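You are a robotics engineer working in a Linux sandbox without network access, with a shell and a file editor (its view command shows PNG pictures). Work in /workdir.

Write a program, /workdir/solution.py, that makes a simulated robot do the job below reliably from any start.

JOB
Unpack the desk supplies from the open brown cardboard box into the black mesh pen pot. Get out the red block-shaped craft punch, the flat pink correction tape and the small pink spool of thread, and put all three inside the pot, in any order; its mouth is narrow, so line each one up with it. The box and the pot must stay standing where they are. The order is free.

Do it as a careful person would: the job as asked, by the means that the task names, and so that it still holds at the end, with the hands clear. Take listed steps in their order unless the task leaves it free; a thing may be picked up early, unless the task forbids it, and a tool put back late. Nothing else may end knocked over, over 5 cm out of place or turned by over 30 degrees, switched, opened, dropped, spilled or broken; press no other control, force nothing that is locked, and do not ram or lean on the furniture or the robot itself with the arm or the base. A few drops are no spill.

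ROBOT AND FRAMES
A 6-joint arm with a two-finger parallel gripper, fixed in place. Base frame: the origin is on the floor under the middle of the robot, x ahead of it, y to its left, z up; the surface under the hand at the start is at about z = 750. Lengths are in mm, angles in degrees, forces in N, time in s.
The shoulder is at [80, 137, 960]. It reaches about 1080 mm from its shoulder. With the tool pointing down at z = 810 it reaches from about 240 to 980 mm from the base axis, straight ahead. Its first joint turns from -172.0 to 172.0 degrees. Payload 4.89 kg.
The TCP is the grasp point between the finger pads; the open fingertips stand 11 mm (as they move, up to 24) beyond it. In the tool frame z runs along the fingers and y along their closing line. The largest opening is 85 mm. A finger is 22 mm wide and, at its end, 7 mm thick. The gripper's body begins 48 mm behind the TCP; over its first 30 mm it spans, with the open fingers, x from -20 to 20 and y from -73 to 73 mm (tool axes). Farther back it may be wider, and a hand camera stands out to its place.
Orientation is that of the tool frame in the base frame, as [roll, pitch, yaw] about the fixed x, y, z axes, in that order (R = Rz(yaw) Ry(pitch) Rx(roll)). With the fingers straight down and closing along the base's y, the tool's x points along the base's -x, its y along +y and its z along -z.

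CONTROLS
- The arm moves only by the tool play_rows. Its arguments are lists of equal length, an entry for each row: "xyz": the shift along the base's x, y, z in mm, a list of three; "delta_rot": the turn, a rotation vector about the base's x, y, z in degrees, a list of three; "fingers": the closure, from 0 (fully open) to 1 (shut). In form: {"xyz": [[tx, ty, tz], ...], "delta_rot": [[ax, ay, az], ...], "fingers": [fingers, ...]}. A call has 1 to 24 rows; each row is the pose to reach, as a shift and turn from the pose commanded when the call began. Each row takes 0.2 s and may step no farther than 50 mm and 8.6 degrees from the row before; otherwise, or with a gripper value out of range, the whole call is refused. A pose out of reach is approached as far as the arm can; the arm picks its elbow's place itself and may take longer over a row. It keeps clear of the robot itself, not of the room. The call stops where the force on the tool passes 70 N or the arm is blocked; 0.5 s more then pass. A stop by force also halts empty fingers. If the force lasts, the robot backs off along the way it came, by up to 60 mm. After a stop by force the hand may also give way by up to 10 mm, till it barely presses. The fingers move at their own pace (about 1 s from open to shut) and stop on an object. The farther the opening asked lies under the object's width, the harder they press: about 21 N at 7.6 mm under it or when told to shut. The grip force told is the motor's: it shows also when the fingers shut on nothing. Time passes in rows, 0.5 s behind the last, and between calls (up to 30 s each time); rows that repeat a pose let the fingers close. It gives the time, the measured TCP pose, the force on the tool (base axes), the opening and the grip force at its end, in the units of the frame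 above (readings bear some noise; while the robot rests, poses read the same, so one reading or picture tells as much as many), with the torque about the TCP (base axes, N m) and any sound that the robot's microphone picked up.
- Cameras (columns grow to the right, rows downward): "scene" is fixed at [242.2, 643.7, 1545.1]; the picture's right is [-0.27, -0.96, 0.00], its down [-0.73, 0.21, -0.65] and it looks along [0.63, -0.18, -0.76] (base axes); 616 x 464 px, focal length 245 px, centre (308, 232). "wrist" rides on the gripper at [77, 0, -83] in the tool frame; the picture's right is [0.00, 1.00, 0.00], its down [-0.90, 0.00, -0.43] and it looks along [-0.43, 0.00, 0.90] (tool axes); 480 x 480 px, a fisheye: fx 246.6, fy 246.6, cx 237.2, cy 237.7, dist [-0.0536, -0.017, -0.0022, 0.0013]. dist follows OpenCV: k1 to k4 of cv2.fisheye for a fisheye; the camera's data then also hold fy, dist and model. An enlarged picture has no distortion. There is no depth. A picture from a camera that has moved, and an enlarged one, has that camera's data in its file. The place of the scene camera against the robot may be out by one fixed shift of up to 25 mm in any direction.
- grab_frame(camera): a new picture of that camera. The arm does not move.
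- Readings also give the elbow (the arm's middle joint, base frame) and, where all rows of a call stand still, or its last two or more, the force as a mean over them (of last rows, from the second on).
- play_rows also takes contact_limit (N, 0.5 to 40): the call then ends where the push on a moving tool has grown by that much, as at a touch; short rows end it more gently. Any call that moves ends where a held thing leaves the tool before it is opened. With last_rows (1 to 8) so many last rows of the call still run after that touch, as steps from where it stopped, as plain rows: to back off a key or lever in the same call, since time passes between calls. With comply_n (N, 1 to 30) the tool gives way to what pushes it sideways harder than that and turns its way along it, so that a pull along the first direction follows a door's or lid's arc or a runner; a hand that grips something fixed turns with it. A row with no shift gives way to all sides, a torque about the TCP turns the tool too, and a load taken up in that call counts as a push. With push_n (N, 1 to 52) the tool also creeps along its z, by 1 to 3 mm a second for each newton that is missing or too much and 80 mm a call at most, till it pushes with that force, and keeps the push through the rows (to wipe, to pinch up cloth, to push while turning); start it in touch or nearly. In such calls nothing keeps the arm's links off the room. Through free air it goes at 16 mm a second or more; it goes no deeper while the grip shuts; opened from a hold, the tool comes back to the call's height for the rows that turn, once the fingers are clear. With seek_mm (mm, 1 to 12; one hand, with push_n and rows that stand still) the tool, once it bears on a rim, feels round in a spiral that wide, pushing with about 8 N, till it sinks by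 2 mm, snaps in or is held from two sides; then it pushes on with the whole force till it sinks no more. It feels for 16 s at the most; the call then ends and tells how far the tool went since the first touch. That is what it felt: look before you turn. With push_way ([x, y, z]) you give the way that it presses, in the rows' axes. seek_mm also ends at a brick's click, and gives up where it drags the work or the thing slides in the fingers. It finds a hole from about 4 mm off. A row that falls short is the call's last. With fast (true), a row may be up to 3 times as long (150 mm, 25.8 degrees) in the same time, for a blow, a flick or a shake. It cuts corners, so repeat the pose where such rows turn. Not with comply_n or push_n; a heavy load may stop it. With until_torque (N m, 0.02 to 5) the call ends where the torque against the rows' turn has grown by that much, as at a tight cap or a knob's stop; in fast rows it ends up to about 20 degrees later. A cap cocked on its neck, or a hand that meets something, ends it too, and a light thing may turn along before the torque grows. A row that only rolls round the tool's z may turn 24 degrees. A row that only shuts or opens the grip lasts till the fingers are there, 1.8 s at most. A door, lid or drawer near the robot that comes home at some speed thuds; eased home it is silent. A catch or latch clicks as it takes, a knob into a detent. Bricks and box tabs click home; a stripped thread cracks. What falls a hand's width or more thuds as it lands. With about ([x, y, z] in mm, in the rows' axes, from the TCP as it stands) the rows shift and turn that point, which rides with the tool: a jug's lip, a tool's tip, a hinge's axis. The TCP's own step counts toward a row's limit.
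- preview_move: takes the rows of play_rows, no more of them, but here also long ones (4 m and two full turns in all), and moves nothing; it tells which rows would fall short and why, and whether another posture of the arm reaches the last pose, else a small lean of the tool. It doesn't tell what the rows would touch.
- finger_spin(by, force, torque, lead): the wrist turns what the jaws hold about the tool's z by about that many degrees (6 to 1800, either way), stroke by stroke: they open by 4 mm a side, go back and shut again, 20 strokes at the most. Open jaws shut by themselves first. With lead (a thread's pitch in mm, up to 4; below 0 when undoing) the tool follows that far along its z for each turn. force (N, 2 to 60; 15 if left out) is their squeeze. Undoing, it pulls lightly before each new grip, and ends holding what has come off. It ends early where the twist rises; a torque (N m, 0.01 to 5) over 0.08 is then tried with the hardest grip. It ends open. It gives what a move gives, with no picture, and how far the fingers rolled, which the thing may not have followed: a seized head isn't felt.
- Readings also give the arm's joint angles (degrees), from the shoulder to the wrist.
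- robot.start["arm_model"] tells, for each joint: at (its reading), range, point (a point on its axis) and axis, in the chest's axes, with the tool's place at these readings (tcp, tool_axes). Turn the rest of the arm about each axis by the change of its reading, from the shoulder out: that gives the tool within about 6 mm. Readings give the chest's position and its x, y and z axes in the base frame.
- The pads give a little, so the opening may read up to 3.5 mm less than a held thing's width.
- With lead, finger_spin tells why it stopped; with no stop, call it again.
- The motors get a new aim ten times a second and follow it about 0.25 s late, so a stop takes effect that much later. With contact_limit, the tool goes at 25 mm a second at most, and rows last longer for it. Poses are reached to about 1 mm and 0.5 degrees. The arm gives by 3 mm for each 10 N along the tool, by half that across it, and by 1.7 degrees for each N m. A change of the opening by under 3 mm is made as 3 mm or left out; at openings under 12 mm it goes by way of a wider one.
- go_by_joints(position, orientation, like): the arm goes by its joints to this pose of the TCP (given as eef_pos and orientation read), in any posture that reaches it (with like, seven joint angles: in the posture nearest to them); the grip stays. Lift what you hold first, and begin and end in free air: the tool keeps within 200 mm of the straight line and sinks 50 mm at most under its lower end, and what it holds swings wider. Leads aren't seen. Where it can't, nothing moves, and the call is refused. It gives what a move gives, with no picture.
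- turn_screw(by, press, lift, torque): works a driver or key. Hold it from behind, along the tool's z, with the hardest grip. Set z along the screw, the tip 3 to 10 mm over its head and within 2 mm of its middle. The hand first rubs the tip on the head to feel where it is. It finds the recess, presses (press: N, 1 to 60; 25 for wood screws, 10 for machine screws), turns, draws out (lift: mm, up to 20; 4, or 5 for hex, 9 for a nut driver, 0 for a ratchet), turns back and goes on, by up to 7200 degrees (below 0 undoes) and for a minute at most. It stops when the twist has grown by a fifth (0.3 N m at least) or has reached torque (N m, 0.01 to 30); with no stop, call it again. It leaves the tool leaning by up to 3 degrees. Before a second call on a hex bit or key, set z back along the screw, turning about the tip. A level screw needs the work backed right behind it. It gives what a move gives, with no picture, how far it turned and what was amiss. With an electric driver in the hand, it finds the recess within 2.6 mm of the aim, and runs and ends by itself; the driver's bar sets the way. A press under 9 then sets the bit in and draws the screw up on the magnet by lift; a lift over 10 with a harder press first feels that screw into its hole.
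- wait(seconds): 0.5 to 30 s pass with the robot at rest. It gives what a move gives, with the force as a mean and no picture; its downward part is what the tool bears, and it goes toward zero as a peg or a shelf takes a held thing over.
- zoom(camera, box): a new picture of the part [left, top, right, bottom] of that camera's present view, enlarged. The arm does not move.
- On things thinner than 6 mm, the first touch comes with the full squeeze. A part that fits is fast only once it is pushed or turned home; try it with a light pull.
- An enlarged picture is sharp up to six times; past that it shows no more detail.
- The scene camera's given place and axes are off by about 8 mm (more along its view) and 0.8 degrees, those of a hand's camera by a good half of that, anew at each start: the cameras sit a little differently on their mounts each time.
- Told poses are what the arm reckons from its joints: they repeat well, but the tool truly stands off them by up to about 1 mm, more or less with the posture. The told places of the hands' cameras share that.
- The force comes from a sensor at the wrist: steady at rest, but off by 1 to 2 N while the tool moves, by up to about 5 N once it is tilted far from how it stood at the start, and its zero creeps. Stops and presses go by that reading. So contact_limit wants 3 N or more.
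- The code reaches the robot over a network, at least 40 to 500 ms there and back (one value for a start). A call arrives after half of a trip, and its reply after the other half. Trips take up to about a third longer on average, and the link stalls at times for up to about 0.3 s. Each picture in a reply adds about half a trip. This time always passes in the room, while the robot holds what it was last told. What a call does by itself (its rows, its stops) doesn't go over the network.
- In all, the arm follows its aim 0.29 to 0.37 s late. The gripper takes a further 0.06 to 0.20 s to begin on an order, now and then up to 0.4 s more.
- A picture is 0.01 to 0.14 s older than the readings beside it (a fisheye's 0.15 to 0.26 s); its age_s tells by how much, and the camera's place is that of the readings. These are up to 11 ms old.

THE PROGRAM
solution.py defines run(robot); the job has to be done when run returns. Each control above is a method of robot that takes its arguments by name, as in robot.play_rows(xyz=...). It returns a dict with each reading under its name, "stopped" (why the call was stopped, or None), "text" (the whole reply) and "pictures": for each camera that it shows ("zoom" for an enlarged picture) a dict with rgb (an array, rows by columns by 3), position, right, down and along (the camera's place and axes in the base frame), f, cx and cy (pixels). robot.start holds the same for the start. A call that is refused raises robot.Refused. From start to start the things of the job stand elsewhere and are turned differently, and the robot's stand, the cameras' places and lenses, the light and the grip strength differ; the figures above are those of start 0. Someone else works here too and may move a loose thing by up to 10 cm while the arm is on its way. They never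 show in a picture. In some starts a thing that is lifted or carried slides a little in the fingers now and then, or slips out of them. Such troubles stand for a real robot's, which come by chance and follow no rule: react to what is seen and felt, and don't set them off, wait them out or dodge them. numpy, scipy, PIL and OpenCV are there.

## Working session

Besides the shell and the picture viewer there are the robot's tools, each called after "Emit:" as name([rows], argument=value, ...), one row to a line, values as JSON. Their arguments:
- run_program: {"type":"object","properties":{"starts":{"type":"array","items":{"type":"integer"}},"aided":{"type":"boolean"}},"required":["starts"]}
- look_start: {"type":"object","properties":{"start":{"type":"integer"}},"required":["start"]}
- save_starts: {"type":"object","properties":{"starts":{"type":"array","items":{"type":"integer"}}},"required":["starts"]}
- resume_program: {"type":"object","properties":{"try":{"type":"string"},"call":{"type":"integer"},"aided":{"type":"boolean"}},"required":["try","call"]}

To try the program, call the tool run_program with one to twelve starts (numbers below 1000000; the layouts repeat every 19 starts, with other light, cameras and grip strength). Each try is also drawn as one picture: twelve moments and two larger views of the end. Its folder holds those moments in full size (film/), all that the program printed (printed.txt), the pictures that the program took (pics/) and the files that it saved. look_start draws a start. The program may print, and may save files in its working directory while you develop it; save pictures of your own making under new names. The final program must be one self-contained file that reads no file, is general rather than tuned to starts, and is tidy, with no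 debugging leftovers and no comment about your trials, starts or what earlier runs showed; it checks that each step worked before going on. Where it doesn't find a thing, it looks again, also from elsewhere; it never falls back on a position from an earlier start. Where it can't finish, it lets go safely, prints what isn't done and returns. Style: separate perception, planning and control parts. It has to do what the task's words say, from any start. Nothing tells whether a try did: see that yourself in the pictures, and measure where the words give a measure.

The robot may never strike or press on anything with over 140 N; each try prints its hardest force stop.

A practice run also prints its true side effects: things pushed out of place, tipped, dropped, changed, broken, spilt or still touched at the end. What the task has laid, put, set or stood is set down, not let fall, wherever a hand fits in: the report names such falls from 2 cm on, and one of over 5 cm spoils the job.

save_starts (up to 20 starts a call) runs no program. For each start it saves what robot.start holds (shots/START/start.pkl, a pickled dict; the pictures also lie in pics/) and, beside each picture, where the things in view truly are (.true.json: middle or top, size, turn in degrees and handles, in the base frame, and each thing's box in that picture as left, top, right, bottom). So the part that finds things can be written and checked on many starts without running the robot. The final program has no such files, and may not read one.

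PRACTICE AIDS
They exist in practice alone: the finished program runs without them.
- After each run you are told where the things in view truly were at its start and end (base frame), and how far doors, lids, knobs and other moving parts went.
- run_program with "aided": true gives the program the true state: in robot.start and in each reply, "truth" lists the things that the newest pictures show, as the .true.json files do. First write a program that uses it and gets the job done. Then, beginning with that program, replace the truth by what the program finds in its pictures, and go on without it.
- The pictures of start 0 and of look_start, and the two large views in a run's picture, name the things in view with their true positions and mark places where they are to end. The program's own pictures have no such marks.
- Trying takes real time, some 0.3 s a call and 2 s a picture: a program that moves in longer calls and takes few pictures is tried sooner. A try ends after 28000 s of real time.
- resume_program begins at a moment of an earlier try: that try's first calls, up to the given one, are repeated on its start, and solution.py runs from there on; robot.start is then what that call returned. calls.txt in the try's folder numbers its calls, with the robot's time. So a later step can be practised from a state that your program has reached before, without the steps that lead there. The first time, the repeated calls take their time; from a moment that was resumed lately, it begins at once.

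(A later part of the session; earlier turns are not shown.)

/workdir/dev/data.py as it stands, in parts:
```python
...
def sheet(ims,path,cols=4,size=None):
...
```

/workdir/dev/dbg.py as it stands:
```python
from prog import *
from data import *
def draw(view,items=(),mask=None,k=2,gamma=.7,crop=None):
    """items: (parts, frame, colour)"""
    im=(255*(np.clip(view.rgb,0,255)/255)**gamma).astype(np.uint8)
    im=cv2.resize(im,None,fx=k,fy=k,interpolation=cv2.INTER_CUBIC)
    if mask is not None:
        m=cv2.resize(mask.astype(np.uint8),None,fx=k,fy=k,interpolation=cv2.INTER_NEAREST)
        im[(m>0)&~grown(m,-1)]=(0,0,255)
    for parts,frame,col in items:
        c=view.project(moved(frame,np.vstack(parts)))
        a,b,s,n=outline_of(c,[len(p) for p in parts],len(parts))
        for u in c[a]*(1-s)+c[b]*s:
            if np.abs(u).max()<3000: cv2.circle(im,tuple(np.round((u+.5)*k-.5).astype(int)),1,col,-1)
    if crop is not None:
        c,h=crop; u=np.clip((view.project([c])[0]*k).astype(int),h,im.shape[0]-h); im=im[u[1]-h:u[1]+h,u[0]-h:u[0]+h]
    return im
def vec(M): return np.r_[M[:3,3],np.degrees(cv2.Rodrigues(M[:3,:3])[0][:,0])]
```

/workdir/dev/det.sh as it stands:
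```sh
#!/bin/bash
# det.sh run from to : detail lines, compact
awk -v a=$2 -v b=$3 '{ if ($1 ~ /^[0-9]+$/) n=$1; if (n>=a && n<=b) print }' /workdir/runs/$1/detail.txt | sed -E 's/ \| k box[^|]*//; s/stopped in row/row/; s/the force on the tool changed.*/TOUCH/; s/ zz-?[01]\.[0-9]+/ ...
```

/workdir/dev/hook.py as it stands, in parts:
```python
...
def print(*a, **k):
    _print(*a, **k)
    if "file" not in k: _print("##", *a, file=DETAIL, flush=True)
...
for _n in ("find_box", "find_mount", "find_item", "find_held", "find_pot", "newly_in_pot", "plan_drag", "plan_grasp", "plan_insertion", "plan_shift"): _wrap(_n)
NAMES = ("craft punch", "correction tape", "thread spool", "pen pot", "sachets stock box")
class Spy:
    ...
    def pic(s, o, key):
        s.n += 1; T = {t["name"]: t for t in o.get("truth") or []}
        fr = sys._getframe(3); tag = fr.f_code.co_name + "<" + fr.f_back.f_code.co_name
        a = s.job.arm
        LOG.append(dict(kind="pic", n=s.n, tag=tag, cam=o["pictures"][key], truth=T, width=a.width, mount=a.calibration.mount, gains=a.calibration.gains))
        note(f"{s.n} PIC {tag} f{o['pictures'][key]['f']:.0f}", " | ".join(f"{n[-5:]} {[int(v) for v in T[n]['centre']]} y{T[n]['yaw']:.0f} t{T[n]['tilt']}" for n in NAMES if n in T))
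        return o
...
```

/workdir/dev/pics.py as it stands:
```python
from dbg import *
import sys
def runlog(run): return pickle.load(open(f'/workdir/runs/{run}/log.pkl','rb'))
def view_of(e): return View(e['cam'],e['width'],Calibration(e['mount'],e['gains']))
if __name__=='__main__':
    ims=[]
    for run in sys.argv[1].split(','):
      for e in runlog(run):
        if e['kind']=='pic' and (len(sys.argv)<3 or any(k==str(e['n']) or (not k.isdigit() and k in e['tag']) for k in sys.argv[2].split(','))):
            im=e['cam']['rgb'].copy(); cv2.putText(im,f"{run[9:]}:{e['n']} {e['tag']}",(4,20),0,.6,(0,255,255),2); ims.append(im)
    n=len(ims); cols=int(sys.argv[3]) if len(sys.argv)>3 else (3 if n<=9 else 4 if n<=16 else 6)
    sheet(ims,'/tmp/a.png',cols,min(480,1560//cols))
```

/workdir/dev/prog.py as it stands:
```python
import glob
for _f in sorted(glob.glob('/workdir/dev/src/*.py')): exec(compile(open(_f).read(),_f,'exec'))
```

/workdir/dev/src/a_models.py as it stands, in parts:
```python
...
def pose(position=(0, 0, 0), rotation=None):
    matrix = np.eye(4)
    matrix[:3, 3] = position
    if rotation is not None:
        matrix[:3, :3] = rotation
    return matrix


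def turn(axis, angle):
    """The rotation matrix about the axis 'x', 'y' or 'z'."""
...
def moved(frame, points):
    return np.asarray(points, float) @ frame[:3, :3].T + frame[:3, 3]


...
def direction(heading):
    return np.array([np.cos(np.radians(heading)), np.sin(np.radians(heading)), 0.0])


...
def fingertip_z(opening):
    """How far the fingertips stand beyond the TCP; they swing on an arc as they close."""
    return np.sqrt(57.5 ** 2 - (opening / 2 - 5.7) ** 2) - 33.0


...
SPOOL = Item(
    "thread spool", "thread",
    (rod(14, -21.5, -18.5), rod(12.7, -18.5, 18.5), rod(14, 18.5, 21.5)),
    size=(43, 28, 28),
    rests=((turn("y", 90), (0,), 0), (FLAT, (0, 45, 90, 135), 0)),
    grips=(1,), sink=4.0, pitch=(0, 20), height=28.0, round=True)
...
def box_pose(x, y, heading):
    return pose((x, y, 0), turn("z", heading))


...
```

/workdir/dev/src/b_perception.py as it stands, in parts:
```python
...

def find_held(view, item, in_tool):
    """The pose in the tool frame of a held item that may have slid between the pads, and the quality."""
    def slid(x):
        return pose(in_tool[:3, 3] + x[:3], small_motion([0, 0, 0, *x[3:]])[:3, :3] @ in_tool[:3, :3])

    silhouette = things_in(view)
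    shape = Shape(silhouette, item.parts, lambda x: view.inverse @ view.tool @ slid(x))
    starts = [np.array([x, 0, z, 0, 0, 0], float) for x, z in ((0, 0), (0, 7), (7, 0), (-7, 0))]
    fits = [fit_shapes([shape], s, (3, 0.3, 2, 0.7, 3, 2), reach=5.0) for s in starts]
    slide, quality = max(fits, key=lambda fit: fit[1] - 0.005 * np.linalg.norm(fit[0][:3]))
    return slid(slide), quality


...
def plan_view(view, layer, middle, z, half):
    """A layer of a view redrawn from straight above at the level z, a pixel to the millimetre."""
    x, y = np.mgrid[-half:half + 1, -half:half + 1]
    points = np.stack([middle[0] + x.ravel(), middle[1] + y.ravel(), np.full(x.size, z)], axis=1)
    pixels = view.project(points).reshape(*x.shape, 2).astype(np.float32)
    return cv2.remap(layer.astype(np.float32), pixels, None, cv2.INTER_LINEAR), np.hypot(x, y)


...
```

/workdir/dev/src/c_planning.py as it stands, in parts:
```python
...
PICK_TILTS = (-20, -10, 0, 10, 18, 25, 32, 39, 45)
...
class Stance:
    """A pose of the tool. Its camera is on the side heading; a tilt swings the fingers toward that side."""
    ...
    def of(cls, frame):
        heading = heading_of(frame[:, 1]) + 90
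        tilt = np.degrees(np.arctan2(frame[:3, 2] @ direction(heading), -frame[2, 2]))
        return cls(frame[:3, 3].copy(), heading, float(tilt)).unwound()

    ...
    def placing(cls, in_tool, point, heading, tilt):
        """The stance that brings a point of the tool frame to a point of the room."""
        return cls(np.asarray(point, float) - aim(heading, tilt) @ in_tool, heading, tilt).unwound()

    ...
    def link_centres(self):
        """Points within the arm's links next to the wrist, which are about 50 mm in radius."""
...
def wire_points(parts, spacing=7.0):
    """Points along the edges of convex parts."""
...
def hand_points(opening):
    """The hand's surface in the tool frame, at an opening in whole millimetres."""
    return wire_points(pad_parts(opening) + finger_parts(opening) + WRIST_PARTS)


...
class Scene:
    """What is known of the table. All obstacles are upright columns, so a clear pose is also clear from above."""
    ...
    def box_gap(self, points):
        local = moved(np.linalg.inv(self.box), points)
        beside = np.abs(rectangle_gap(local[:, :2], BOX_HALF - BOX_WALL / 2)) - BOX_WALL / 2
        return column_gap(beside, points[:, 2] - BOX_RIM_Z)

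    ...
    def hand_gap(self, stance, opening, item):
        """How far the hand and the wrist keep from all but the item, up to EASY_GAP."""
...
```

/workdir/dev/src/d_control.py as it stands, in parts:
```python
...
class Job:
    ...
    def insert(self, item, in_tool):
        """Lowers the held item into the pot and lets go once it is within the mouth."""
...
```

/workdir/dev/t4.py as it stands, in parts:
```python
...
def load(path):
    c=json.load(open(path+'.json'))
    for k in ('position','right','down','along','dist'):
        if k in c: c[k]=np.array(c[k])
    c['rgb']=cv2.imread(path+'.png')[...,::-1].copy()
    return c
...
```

View /tmp/a.png

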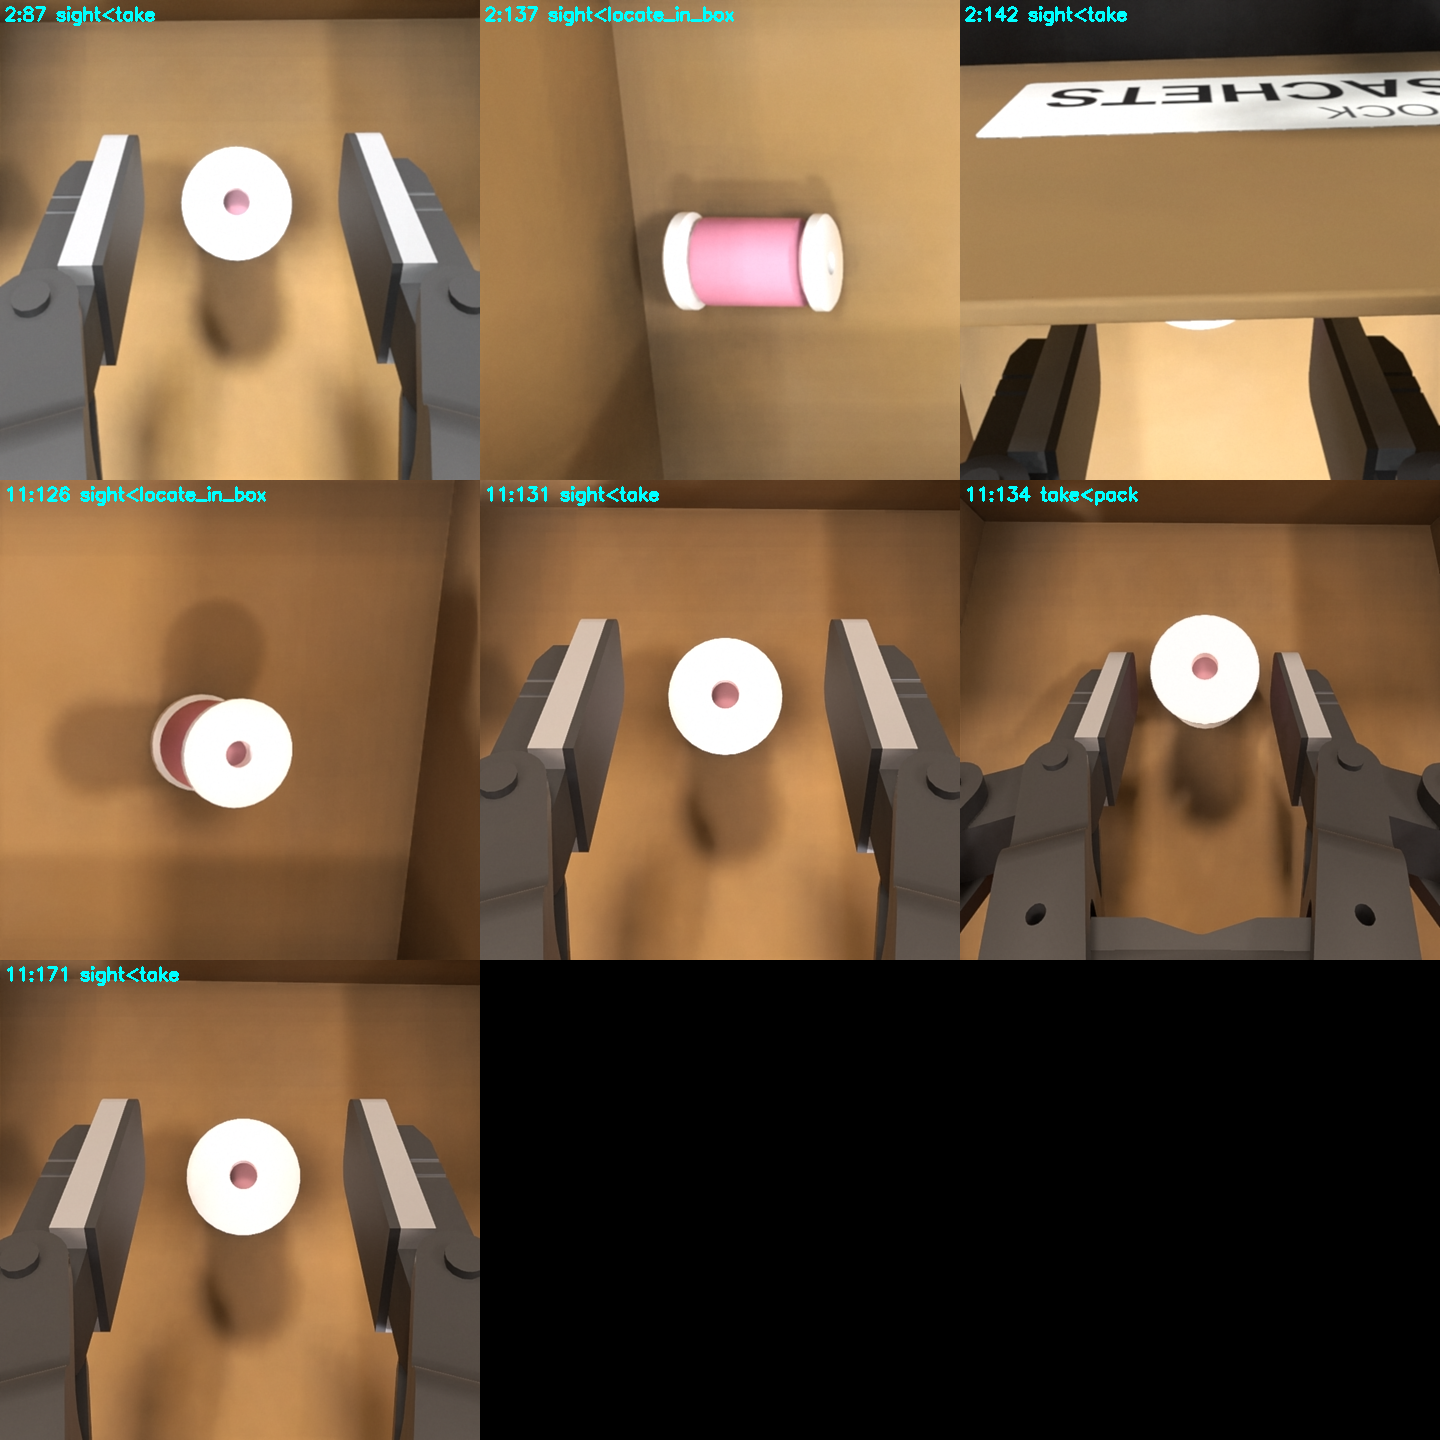

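```bash
cd /workdir/dev; cat > t_err.py <<'E'
from pics import *
import glob,os
for d in sorted(glob.glob('/workdir/runs/%s_start*'%sys.argv[1])):
    run=os.path.basename(d); L=runlog(run); out=[]; pic=None
    for e in L:
        if e['kind']=='pic': pic=e
        elif e['kind']=='find_item' and pic['tag'] in('sight<take',) and e['result'][0] is not None and e['item'][0] in pic['truth']:
            err=e['result'][0][:3,3]-np.array(pic['truth'][e['item'][0]]['centre'])
            v=view_of(pic); st=Stance.of(v.tool); l=err@turn('z',st.heading)
            out.append(f"{e['item'][0][-5:]} h{st.heading:.0f}t{st.tilt:.0f} {l[0]:.1f},{l[1]:.1f}")
    m=pic['mount']; print(run[4:], m[:3,3].round(1), np.degrees(cv2.Rodrigues(m[:3,:3])[0].ravel()).round(2), ' | '.join(out[:6]))
E
python3 t_err.py 011; cat > /tmp/d.py <<'E'
import sys; sys.path.insert(0,'/workdir/dev')
from prog import *
sc=Scene(box_pose(690,200,0),np.array([615.,-186]))
pl=pose((622.4,72.2,767),turn('z',-167))
body=moved(pl,wire_points(SPOOL.parts)); print(sc.box_gap(body))
res=[]
for h,t,back in product(range(0,360,10),PICK_TILTS,(0,5,10)):
    s=Stance.placing(np.array([-10.*np.sign(t),0,fingertip_z(0)]),(*(pl[:3,3]-back*direction(h))[:2],781),h,t)
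    P=moved(s.frame,hand_points(0)); P=P[P[:,2]<880]
    res.append((sc.hand_gap(s,0,SPOOL),h,t,back,sc.box_gap(P),sc.box_gap(s.link_centres())-50))
for r in sorted(res,reverse=True)[:8]: print(np.round(r,1))
print()
for r in sorted(res,key=lambda r:-r[4])[:8]: print(np.round(r,1))
E
python3 /tmp/d.py; cat t_plan.py
```

```text
start11 [-0.2  2.6  2.2] [-0.1   0.32 -0.62] punch h181t10 -0.6,-0.0 |  tape h293t25 -0.7,-0.1 |  tape h23t25 -1.9,-1.6 |  tape h324t32 -0.8,-0.8 |  tape h285t32 -0.3,-0.6 | spool h90t45 -2.6,0.1
start13 [ 3.9  1.3 -5.8] [-0.22 -0.09  0.18] punch h180t10 -1.5,0.4 |  tape h292t25 -0.6,0.4 |  tape h253t18 -0.4,0.7 |  tape h253t18 -0.5,0.2 | spool h90t45 -2.7,-0.4
start16 [-0.7 -4.4 -9.2] [-0.12 -0.21  0.09] punch h185t-10 -0.2,0.2 |  tape h292t25 -0.3,-0.3 | spool h90t45 -1.9,0.1
start18 [ 0.1 -3.9  4.8] [-0.17  0.5  -0.48] punch h180t10 -1.1,-0.5 |  tape h293t25 -0.4,0.5 | spool h90t45 -0.8,-0.2
start2 [-2.3 -1.   5.2] [ 0.16 -0.03  0.64] punch h180t10 -0.7,-0.1 |  tape h291t32 0.1,-0.5 | spool h90t45 -0.5,0.1 | spool h90t45 -0.9,0.4
start23 [1.1 0.1 3. ] [ 0.23 -0.1   0.06] punch h180t10 -1.4,-0.8 |  tape h292t25 -0.6,0.6 | spool h90t45 -1.2,-0.5
start3 [ 0.7 -1.4 -2.6] [-0.14  0.21  0.24] punch h181t10 -0.7,-0.9 |  tape h293t25 -0.4,0.2 |  tape h295t25 -0.3,-0.3 | spool h90t45 -0.4,0.3
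start8 [  0.1  -4.5 -11.3] [-0.39  0.07  0.14] punch h360t10 -0.8,-0.4 |  tape h292t25 0.4,0.3 | spool h89t45 -0.7,-0.1
0.8017288463032628
[ 10.  230.   45.   10.   11.2 109.8]
[ 10.  220.   45.   10.   11.  101.3]
[  8.  230.   45.    5.    8.  111.3]
[  7.8 220.   45.    5.    7.8 102.6]
[  5.8 230.   39.   10.    5.8 128.4]
[  5.6 220.   39.   10.    5.6 121.4]
[  4.7 230.   45.    0.    4.7 112.9]
[  4.5 220.   45.    0.    4.5 104.1]

[ 10.  230.   45.   10.   11.2 109.8]
[ 10.  220.   45.   10.   11.  101.3]
[  8.  230.   45.    5.    8.  111.3]
[  7.8 220.   45.    5.    7.8 102.6]
[  5.8 230.   39.   10.    5.8 128.4]
[  5.6 220.   39.   10.    5.6 121.4]
[  4.7 230.   45.    0.    4.7 112.9]
[  4.5 220.   45.    0.    4.5 104.1]
from prog import *
import time,sys
rng=np.random.default_rng(int(sys.argv[1]) if len(sys.argv)>1 else 0)
def initial(bx,by):
    return {PUNCH:pose((bx,by,765.5)),TAPE:pose((bx,by-91,760),turn('z',-67)),SPOOL:pose((bx,by+85,774.5),turn('y',90))}
if __name__=='__main__':
  sc=Scene(box_pose(640,200,0),np.array([730.,-64]),initial(640,200))
  print(len(hand_points(48)))
  for it in ITEMS:
    t0=time.time(); g=plan_grasp(sc,it,sc.loose[it]); print(it.name,g,time.time()-t0)
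    i=plan_insertion(sc,it,np.linalg.inv(g.stance.frame)@sc.loose[it],g.width); print('   ',i)
    del sc.loose[it]; sc.packed.append(it)
  from collections import Counter
  C=Counter()
  for n in range(150):
    bx,by=rng.choice([590,640,690]),rng.choice([150,200,250])
    sc=Scene(box_pose(bx,by,0),np.array([bx+90.,by-264]),initial(bx,by))
    k=n%3; it=ITEMS[k]
    for o in ITEMS[:k]: del sc.loose[o]
    while 1:
        p=sc.loose[it].copy(); p[:3,3]+=direction(rng.uniform(0,360))*rng.uniform(30,100)
        if rng.random()<.3:
            p[:3,:3]=turn('z',rng.uniform(0,360)); 
            if it is SPOOL: p[2,3]=767
        b=moved(p,it.points)
        if in_box(sc.box,p[:3,3]) and sc.box_gap(b)>1 and sc.neighbour_gap(b,it)>4: break
    sc.loose[it]=p; t0=time.time()
    g=plan_grasp(sc,it,p)
    if g: C[it.name,'direct']+=1; continue
    G=loose_grasps(sc,it,p); r=None
    if G:
        F=free_places(sc,it,p)
        for g in G[:10]:
            r=plan_shift(sc,it,p,g,F)
            if r: break
    C[it.name,'shift' if r else 'FAIL']+=1
    print(it.name,(p[:2,3]-[bx,by]).round(),round(heading_of(p[:,0])),p[2,3],'wall',round(sc.box_gap(b)),len(G),*(['w',round(g.width),'h',round(g.stance.heading),'t',g.stance.tilt,'c',round(g.cost,1),'->',(r[0].position-g.stance.position).round(),round(r[0].heading-g.stance.heading),r[1]] if r else ['FAIL']),round(time.time()-t0,1))
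  print(sorted(C.items()))
```

```bash
cd /workdir; for s in 2 3 8 11 13 16 18 23; do echo "== $s"; grep -E "find_held|left the tool|take/set_opening.*w([0-3][0-9]?\.)" runs/011_start$s/detail.txt | grep -v "^##" | sed -E 's/F\[.*\] //; s/stopped in//; s/: the held thing.*/ LOST/; s/ zz[-0-9.]*//; s/find_held//; s/take\/set_opening/grip/; s/ +/ /g' | head -14 | tr '\n' ';' | cut -c1-900; echo; done; cut -c1-200 runs/007_start3/printed.txt | sed -n 1,34p
```

```text
== 2
31 t54.8 grip [643.3, 199.9, 790.0] w33.9 ; punch -> (<[-0.1, -0.0, 26.8] h-179 xz-0.15>, 0.96);66 t126.3 grip [642.8, 182.9, 781.5] w34.5 ; tape -> (<[-3.1, 0.5, 21.6] h0 xz0.52>, 0.86);91 t172.2 grip [640.0, 272.6, 787.5] w27.3 ; spool -> (<[0.0, -0.1, 16.9] h-179 xz0.71>, 1.00); spool -> (<[0.2, -0.1, 13.0] h-179 xz0.64>, 0.99); spool -> (<[-0.4, -0.1, 11.0] h-179 xz0.57>, 0.99);131 t265.1 grip [637.0, 259.2, 787.4] w27.3 ;133 t272.4 travel/move [654.5, 43.4, 937.9] w0.0 row 20 LOST;

== 3
31 t64.5 grip [693.9, 151.2, 789.6] w33.8 ; punch -> (<[0.0, 0.0, 26.3] h180 xz-0.16>, 0.72);56 t121.1 grip [687.7, 66.3, 781.1] w34.6 ;57 t122.9 rise/move [687.3, 66.6, 870.6] w0.0 row 5 LOST;71 t156.4 grip [686.9, 68.6, 781.3] w34.6 ; tape -> (<[-2.4, 0.1, 22.4] h1 xz0.43>, 0.38);96 t211.4 grip [689.9, 222.5, 787.7] w27.0 ; spool -> (<[-0.4, -0.1, 17.7] h-180 xz0.70>, 0.99);

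== 8
32 t73.1 grip [636.8, 249.1, 789.1] w34.0 ; punch -> (<[0.4, -0.2, 22.5] h-179 xz-0.17>, 0.93);57 t130.7 grip [638.1, 165.5, 781.0] w34.3 ; tape -> (<[-2.4, 0.2, 20.4] h1 xz0.43>, 0.87);82 t186.9 grip [639.3, 322.5, 787.4] w26.9 ; spool -> (<[-0.4, 0.4, 17.4] h-180 xz0.71>, 0.99);

== 11
31 t66.1 grip [643.4, 199.8, 789.1] w34.0 ; punch -> (<[0.1, 0.2, 23.1] h179 xz-0.16>, 0.98);72 t165.9 shift/feel [659.7, 199.3, 791.8] w40.5 row 7 LOST;73 t166.8 set_down/feel [659.9, 199.5, 793.2] w0.0 row 1 LOST;88 t203.8 grip [665.9, 203.5, 780.2] w34.4 ;90 t209.9 travel/move [674.0, -176.3, 942.0] w0.0 row 11 LOST;110 t254.8 grip [667.4, -94.8, 777.7] w34.4 ; tape -> (<[-1.8, 0.1, 20.5] h2 xz0.51>, 0.87);135 t309.4 grip [639.6, 270.3, 787.6] w26.4 ; spool -> (<[1.5, 0.3, 16.2] h179 xz0.71>, 0.98); spool -> (<[5.9, 0.2, 14.0] h178 xz0.57>, 0.94); spool -> (<[5.5, 0.1, 14.4] h178 xz0.56>, 0.98);175 t412.5 grip [639.5, 267.8, 787.5] w16.3 ;195 t462.1 grip [642.8, 268.2, 787.2] w16.7 ;

== 13
31 t62.7 grip [694.2, 200.0, 789.4] w34.0 ; punch -> (<[0.1, -0.1, 25.9] h-179 xz-0.15>, 0.94);56 t118.6 grip [687.6, 117.4, 780.2] w34.4 ;57 t121.1 rise/move [687.5, 117.5, 935.9] w0.0 row 10 LOST;70 t150.5 grip [700.2, 119.4, 781.0] w34.4 ;71 t152.7 rise/move [700.4, 119.5, 929.1] w0.0 row 8 LOST;85 t182.3 grip [700.0, 119.9, 781.0] w34.4 ; tape -> (<[-1.5, 0.2, 22.2] h2 xz0.30>, 0.60);109 t232.7 grip [690.5, 270.4, 787.5] w26.4 ; spool -> (<[-0.3, 0.2, 16.3] h-179 xz0.72>, 0.75);

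== 16
43 t82.4 grip [741.6, 241.9, 789.6] w34.1 ; punch -> (<[2.9, 0.0, 23.4] h-179 xz0.19>, 0.93);68 t137.1 grip [687.7, 116.2, 781.0] w34.3 ; tape -> (<[-2.1, 0.4, 20.4] h0 xz0.43>, 0.87);93 t189.1 grip [690.1, 271.0, 787.1] w26.8 ;95 t195.8 travel/move [643.0, 39.7, 937.7] w0.0 row 15 LOST;

== 18
31 t60.4 grip [643.8, 200.6, 789.6] w33.8 ; punch -> (<[0.6, -0.2, 23.0] h-180 xz-0.16>, 0.97);56 t115.1 grip [637.2, 116.1, 780.8] w34.6 ; tape -> (<[-1.2, -0.5, 20.6] h2 xz0.44>, 0.82);81 t167.5 grip [640.5, 272.4, 787.6] w26.6 ; spool -> (<[-0.7, 0.0, 17.7] h180 xz0.71>, 0.99);

== 23
31 t60.0 grip [593.8, 200.5, 789.9] w34.1 ; punch -> (<[-0.2, 0.1, 23.1] h180 xz-0.17>, 0.74);56 t114.0 grip [588.0, 117.5, 781.3] w34.3 ; tape -> (<[-1.9, 0.3, 21.5] h1 xz0.42>, 0.80);81 t165.9 grip [591.0, 272.3, 787.7] w26.8 ; spool -> (<[-0.0, -0.1, 16.5] h180 xz0.71>, 1.00);

   far corr [690, 60, 760] y-90 t0 | craf [690, 150, 765] y-90 t0 | thre [690, 235, 774] y-90 t0 | pen  [594, -244, 799] y92 t0 | sach [690, 150, 808] y0 t0
   near corr [690, 60, 760] y-90 t0 | craf [690, 150, 765] y-90 t0 | thre [690, 235, 774] y-90 t0 | pen  [594, -244, 799] y92 t0 | sach [690, 150, 808] y0 t0
craft punch grip 33.8 21.0 [0.5, -0.3, 0.9] [689.7, 150.1, 790.2] 13.3
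STOP stopped in row 8: the held thing left the tool; the commanded pose is now the measured one [690.0, 150.3, 930.1] [-0.1, -0.3, -0.3] None
lift 0.0 15.6
   far corr [690, 60, 760] y-90 t0 | craf [688, 150, 765] y-93 t0 | thre [690, 235, 774] y-90 t0 | pen  [594, -244, 799] y92 t0 | sach [690, 150, 808] y0 t0
   near corr [690, 60, 760] y-90 t0 | craf [688, 150, 765] y-93 t0 | thre [690, 235, 774] y-90 t0 | pen  [594, -244, 799] y92 t0 | sach [690, 150, 808] y0 t0
craft punch grip 0.0 15.9 [-0.1, -0.5, 0.8] [688.5, 149.5, 789.7] 27.0
lift 0.0 29.7
   far corr [690, 60, 760] y-90 t0 | craf [639, 216, 765] y-93 t0 | thre [690, 235, 774] y-90 t0 | pen  [594, -244, 799] y92 t0 | sach [690, 150, 808] y0 t0
   near corr [690, 60, 760] y-90 t0 | craf [639, 216, 765] y-93 t0 | thre [690, 235, 774] y-90 t0 | pen  [594, -244, 799] y92 t0 | sach [690, 150, 808] y0 t0
craft punch grip 33.8 20.8 [-0.1, 0.2, 1.0] [639.3, 216.0, 790.4] 41.0
lift 33.8 43.8
   over corr [690, 60, 760] y-90 t0 | craf [593, -245, 898] y-90 t0 | thre [690, 235, 774] y-90 t0 | pen  [594, -244, 799] y92 t0 | sach [690, 150, 808] y0 t0
down [594.7, -244.3, 832.4] [0.1, -0.5, -0.3] 33.8
   in corr [690, 60, 760] y-90 t0 | craf [594, -245, 801] y-90 t0 | thre [690, 235, 774] y-90 t0 | pen  [594, -244, 799] y92 t0 | sach [690, 150, 808] y0 t0
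open 38.0 None
   out corr [690, 60, 760] y-90 t0 | craf [589, -245, 766] y-84 t0 | thre [690, 235, 774] y-90 t0 | pen  [594, -245, 799] y92 t0 | sach [690, 150, 808] y0 t0
   far corr [690, 60, 760] y-90 t0 | craf [589, -245, 766] y-84 t0 | thre [690, 235, 774] y-90 t0 | pen  [594, -245, 799] y92 t0 | sach [690, 150, 808] y0 t0
   near corr [690, 60, 760] y-90 t0 | craf [589, -245, 766] y-84 t0 | thre [690, 235, 774] y-90 t0 | pen  [594, -245, 799] y92 t0 | sach [690, 150, 808] y0 t0
correction tape grip 35.0 21.0 [-0.3, -0.3, 1.6] [688.3, 64.6, 779.5] 76.3
STOP stopped in row 10: the held thing left the tool; the commanded pose is now the measured one [687.6, 64.8, 929.4] [-0.5, -1.6, 0.3] thud
lift 0.0 79.0
   far corr [685, 64, 760] y-89 t0 | craf [589, -245, 766] y-84 t0 | thre [690, 235, 774] y-90 t0 | pen  [594, -245, 799] y92 t0 | sach [690, 150, 808] y0 t0
   near corr [685, 64, 760] y-89 t0 | craf [589, -245, 766] y-84 t0 | thre [690, 235, 774] y-90 t0 | pen  [594, -245, 799] y92 t0 | sach [690, 150, 808] y0 t0
correction tape grip 35.0 20.2 [-0.7, -1.3, 1.1] [683.3, 69.4, 779.6] 90.2
STOP stopped in row 6: the held thing left the tool; the commanded pose is now the measured one [682.4, 69.4, 890.4] [-0.6, -0.9, 0.7] None
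lift 0.0 92.2
   far corr [685, 69, 760] y-89 t0 | craf [589, -245, 766] y-84 t0 | thre [690, 235, 774] y-90 t0 | pen  [594, -245, 799] y92 t0 | sach [690, 150, 808] y0 t0
   near corr [685, 69, 760] y-89 t0 | craf [589, -245, 766] y-84 t0 | thre [690, 235, 774] y-90 t0 | pen  [594, -245, 799] y92 t0 | sach [690, 150, 808] y0 t0
correction tape grip 35.0 20.6 [-0.2, -0.6, 1.4] [683.1, 74.5, 779.6] 102.8
lift 35.0 105.7
   over corr [602, -243, 910] y154 t26 | craf [589, -245, 766] y-84 t0 | thre [690, 235, 774] y-90 t0 | pen  [594, -245, 799] y92 t0 | sach [690, 150, 808] y0 t0
STOP stopped in row 17: the force on the tool changed by as much as was asked; the commanded pose now lies on the row's line, as far along as the tool got [594.3, -245.0, 838.0] [-0.2, 0.1, 0.0] None
```

```bash
cd /workdir; dev/det.sh 011_start11 45 100 170| sed -E 's/punch \[[^|]*\| //; s/\| n pot.*//' | grep -v "take/feel"; dev/det.sh 011_start11 225 442 150 | sed -E 's/punch \[[^|]*\|  tape \[[^|]*\| //; s/\| n pot.*//' | grep -E "##|take/set_opening.*w[12]|insert/feel|plan_ins|find_held|LOST|left the" | head -40
```

```text
46 PIC survey<locate_in_box f247  tape [640, 110, 760] y-90 t0 | spool [640, 285, 774] y-90 t0 
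    find_item  tape -> (<[640.7, 108.2, 760.0] h-70 xz0.00>, 0.50)
    find_item spool -> (<[639.0, 286.1, 774.5] h78 xz-1.00>, 0.64)
47 PIC sight<locate_in_box f1086  tape [640, 110, 760] y-90 t0 | spool [640, 285, 774] y-90 t0 
    find_item  tape -> (<[641.7, 109.0, 760.0] h-67 xz0.00>, 0.91)
    plan_grasp  tape -> G[S[639.0, 115.3, 780.7] h293 t25 w36 c0.7]
    plan_grasp  tape -> G[S[639.0, 115.3, 780.7] h293 t25 w36 c0.7]
48 t103.5 take/set_opening [672.5, 200.0, 978.8] w50.0 F[-0.7, 0.5, -0.1]  
52 PIC sight<take f640  tape [640, 110, 760] y-90 t0 | spool [640, 285, 774] y-90 t0 
    find_item  tape -> (<[639.7, 110.6, 760.0] h-67 xz0.00>, 0.74)
    plan_grasp  tape -> G[S[637.0, 116.9, 780.7] h293 t25 w36 c1.5]
55 PIC take<pack f413  tape [681, 192, 760] y-91 t0 | spool [640, 285, 774] y-90 t0 
## The correction tape: it is no longer between the fingers.
57 t126.5 get_clear/set_opening [636.8, 116.8, 936.0] w84.7 F[0.2, 0.4, -0.4]  
59 PIC survey<locate_in_box f247  tape [681, 192, 760] y-91 t0 | spool [640, 285, 774] y-90 t0 
    find_item  tape -> (<[680.2, 191.3, 760.0] h-69 xz0.00>, 0.58)
    find_item spool -> (<[639.3, 286.2, 774.5] h83 xz-1.00>, 0.61)
60 PIC sight<locate_in_box f1239  tape [681, 192, 760] y-91 t0 | spool [640, 285, 774] y-90 t0 
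    find_item  tape -> (<[682.6, 192.0, 760.0] h-68 xz0.00>, 0.91)
    plan_grasp  tape -> None
    plan_shift  tape -> (S[659.7, 200.1, 773.4] h52 t25, 12.00)
    plan_shift  tape -> (S[659.7, 200.1, 773.4] h52 t25, 12.00)
61 t138.1 take/set_opening [673.9, 200.1, 979.0] w84.7 F[-1.1, -0.1, -0.2]  
66 PIC sight<take f602  tape [681, 192, 760] y-91 t0 | spool [640, 285, 774] y-90 t0 
    find_item  tape -> (<[679.8, 189.8, 760.0] h-67 xz0.00>, 0.91)
    plan_shift  tape -> (S[659.7, 200.1, 773.4] h53 t25, 12.00)
69 PIC take<shift f361  tape [681, 192, 760] y-91 t0 | spool [640, 285, 774] y-90 t0 
70 t160.9 take/set_opening [679.8, 189.9, 773.9] w72.0 F[-1.2, 0.1, 3.0]  
    plan_shift  tape -> (S[659.7, 200.1, 773.4] h53 t25, 12.00)
71 t162.9 shift/feel [679.5, 190.0, 784.7] w72.0 F[-0.2, -0.1, -0.8]  
72 t165.9 shift/feel [659.7, 199.3, 791.8] w40.5 F[-5.2, 2.4, 13.4] row 7: the held thing left the tool; the commande 
73 t166.8 set_down/feel [659.9, 199.5, 793.2] w0.0 F[-0.9, 0.4, 1.1] row 1: the held thing left the tool; the commande 
## The correction tape: the thing slipped out.
75 t172.7 get_clear/set_opening [659.6, 199.1, 935.9] w85.1 F[-0.9, 0.7, -0.6]  
77 PIC survey<locate_in_box f247  tape [673, 199, 760] y-60 t0 | spool [640, 285, 774] y-90 t0 
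    find_item  tape -> (<[673.8, 199.8, 760.0] h-36 xz0.00>, 0.59)
    find_item spool -> (<[638.0, 286.5, 774.5] h82 xz-1.00>, 0.66)
78 PIC sight<locate_in_box f1245  tape [673, 199, 760] y-60 t0 | spool [640, 285, 774] y-90 t0 
    find_item  tape -> (<[674.7, 199.4, 760.0] h-36 xz0.00>, 0.93)
    plan_grasp  tape -> G[S[667.8, 204.5, 780.5] h324 t32 w36 c0.4]
    plan_grasp  tape -> G[S[667.8, 204.5, 780.5] h324 t32 w36 c0.4]
79 t182.0 take/set_opening [672.4, 199.7, 978.7] w49.2 F[-0.7, 0.5, -0.1]  
81 t188.3 travel/move [667.4, 204.4, 935.9] w49.2 F[1.2, -0.6, -0.7]  
84 PIC sight<take f638  tape [673, 199, 760] y-60 t0 | spool [640, 285, 774] y-90 t0 
    find_item  tape -> (<[671.9, 198.8, 760.0] h-37 xz0.00>, 0.88)
    plan_grasp  tape -> G[S[665.0, 203.9, 780.5] h323 t32 w36 c0.4]
87 PIC take<pack f414  tape [673, 199, 760] y-60 t0 | spool [640, 285, 774] y-90 t0 
88 t203.8 take/set_opening [665.9, 203.5, 780.2] w34.4 F[0.4, 0.0, 0.1]  
90 t209.9 travel/move [674.0, -176.3, 942.0] w0.0 F[-0.5, 0.0, 0.0] row 11: the held thing left the tool; the command thud
## The correction tape: row 11: the held thing left the tool; the commanded pose is now the measured one.
91 t212.8 get_clear/set_opening [673.9, -175.9, 941.9] w85.1 F[-0.2, 0.5, -0.2]  
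93 PIC survey<locate_in_box f247  tape [670, -104, 757] y-99 t0 | spool [640, 285, 774] y-90 t0 
    find_item  tape -> (<[627.5, 283.3, 760.0] h7 xz0.00>, 0.03)
    find_item spool -> (<[639.4, 285.4, 774.5] h85 xz-1.00>, 0.63)
95 PIC survey<locate_in_box f247  tape [670, -104, 757] y-99 t0 | spool [640, 285, 774] y-90 t0 
    find_item  tape -> (None, 0.00)
    find_item spool -> (<[638.8, 285.9, 774.5] h38 xz-1.00>, 0.59)
97 PIC over_pot<locate_pot f476  tape [670, -104, 757] y-99 t0 | spool [640, 285, 774] y-90 t0 
    find_pot -> ([676.0, -315.3], 0.81)
    newly_in_pot  tape -> (1, 0)
99 PIC survey<locate_on_table f247  tape [670, -104, 757] y-99 t0 | spool [640, 285, 774] y-90 t0 
    find_item  tape -> (<[671.7, -106.0, 757.0] h-75 xz0.00>, 0.77)
235 t561.1 take/set_opening [642.9, 271.4, 787.4] w16.7 F[-2.0, 0.5, -0.5]  
## The thread spool: the grip is not as wide as the thing.
255 t610.9 take/set_opening [641.5, 271.9, 788.0] w26.8 F[-1.1, 0.7, -0.3]  
    find_held spool -> (<[0.4, -0.0, 17.1] h180 xz0.71>, 0.99)
    plan_insertion spool -> I[S[675.5, -314.8, 847.2] h270 t-12 e894 i853]
261 t627.5 insert/feel [675.3, -315.0, 893.8] w26.4 F[-0.7, 0.2, -0.6]  
262 t632.0 insert/feel [675.5, -315.0, 855.1] w26.4 F[0.1, -0.4, -0.7] row 18: TOUCH
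    find_held spool -> (<[6.5, -0.1, 15.4] h179 xz0.57>, 0.86)
    plan_insertion spool -> I[S[675.4, -309.4, 845.1] h270 t-9 e892 i852]
267 t642.2 insert/feel [675.6, -309.4, 892.4] w16.7 F[-0.3, -0.6, -0.2]  
268 t646.6 insert/feel [675.9, -308.9, 855.4] w16.7 F[-0.7, 0.0, 0.1] row 18: TOUCH
    find_held spool -> (<[6.4, -0.1, 16.0] h179 xz0.57>, 0.98)
    plan_insertion spool -> I[S[675.7, -309.1, 845.7] h270 t-9 e893 i853]
273 t656.6 insert/feel [675.7, -309.1, 892.7] w16.7 F[-0.5, 0.1, -0.2]  
274 t660.9 insert/feel [675.9, -309.9, 855.5] w16.7 F[-0.1, -0.9, 0.6] row 17: TOUCH
## The thread spool: it did not go into the pot's mouth.
295 t716.1 take/set_opening [641.2, 269.2, 787.4] w26.4 F[-1.0, 0.6, 0.5]  
    find_held spool -> (<[1.2, -0.1, 16.0] h180 xz0.71>, 1.00)
    plan_insertion spool -> I[S[675.7, -312.7, 846.4] h270 t-12 e893 i852]
301 t732.7 insert/feel [675.5, -312.7, 893.4] w26.4 F[-0.7, -0.3, -0.6]  
302 t737.1 insert/feel [675.9, -312.9, 855.6] w16.7 F[-0.4, -0.4, -0.7] row 18: TOUCH
    find_held spool -> (<[5.7, -0.1, 14.3] h179 xz0.57>, 0.95)
    plan_insertion spool -> I[S[675.2, -309.5, 844.0] h270 t-9 e891 i851]
307 t747.5 insert/feel [675.2, -309.6, 890.5] w16.3 F[-0.4, 0.0, -0.2]  
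308 t751.5 insert/feel [675.4, -309.7, 857.2] w16.3 F[-0.6, 0.1, 0.3] row 16: TOUCH
    find_held spool -> (<[4.7, -0.1, 15.9] h179 xz0.54>, 0.98)
    plan_insertion spool -> I[S[675.6, -310.3, 844.9] h270 t-9 e892 i852]
313 t761.2 insert/feel [675.9, -310.6, 891.6] w16.3 F[-0.8, -0.4, 0.6]  
314 t765.4 insert/feel [676.0, -310.4, 856.5] w16.3 F[-0.1, -0.5, -0.7] row 17: TOUCH
## The thread spool: it did not go into the pot's mouth.
335 t820.2 take/set_opening [641.6, 265.5, 787.8] w26.4 F[-1.3, 0.6, -0.3]  
338 t830.0 travel/move [673.8, -213.7, 938.0] w0.0 F[0.6, 0.1, -0.6] row 6: the held thing left the tool; the commande thud
## The thread spool: row 6: the held thing left the tool; the commanded pose is now the measured one.
358 t875.9 take/set_opening [671.4, -187.3, 783.6] w16.3 F[0.2, 0.0, 0.5]  
## The thread spool: the grip is not as wide as the thing.
385 t940.8 take/set_opening [671.5, -188.8, 784.0] w16.3 F[0.1, -0.4, 0.6]  
## The thread spool: the grip is not as wide as the thing.
412 t1006.2 take/set_opening [671.6, -187.8, 784.1] w16.7 F[-0.5, 0.0, 0.0]  
## The thread spool: the grip is not as wide as the thing.
439 t1071.9 take/set_opening [668.6, -187.0, 784.5] w16.7 F[-0.6, -0.3, -0.1]  
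```

```bash
cd /workdir/dev; python3 - <<'E'
from pics import *
import json,glob
for s in range(19):
    T={}
    for f in glob.glob(f'/workdir/shots/{s}/pics/*.true.json'):
        d=json.load(open(f)); d=d if isinstance(d,list) else d.get('things',d)
        for t in d: T[t['name']]=t
    p=T.get('pen pot'); b=T.get('sachets stock box')
    print(s, p and p['centre'][:2], b and b['centre'][:2], end=' | ')
ims=[]
for run in ('009_start1','011_start18','011_start11'):
    L=[e for e in runlog(run) if e['kind']=='pic' and 'locate_pot' in e['tag'] and 'survey' in e['tag']][:1]
    for e in L:
        v=view_of(e); im,_=plan_view(v,v.rgb,(650,-300),750,350); im=np.ascontiguousarray(np.clip(im,0,255).astype(np.uint8)[::-1,::-1])
        for y in range(-600,1,100): cv2.putText(im,str(y),(350-(y+300)-15,690),0,.5,(255,255,0),1); cv2.line(im,(350-(y+300),0),(350-(y+300),700),(255,255,0),1)
        for x in range(400,1000,100): cv2.putText(im,str(x),(2,350-(x-650)),0,.5,(255,255,0),1)
        ims.append(im)
sheet(ims,'/tmp/a.png',3,500)
E
```

```text
0 [730.0, -64.0] [640.0, 200.0] | 1 [660.0, -354.0] [640.0, 200.0] | 2 [661.0, -82.0] [640.0, 200.0] | 3 [594.0, -244.0] [690.0, 150.0] | 4 [492.0, -283.0] [590.0, 200.0] | 5 [739.0, -152.0] [640.0, 150.0] | 6 [626.0, -298.0] None | 7 [785.0, -135.0] [690.0, 200.0] | 8 [704.0, -109.0] None | 9 [675.0, -79.0] None | 10 [662.0, -361.0] [590.0, 200.0] | 11 [676.0, -315.0] None | 12 [602.0, -70.0] None | 13 [744.0, -127.0] None | 14 [781.0, -329.0] [690.0, 150.0] | 15 [700.0, -115.0] None | 16 [615.0, -186.0] None | 17 [696.0, -220.0] None | 18 [699.0, -342.0] None | 
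```

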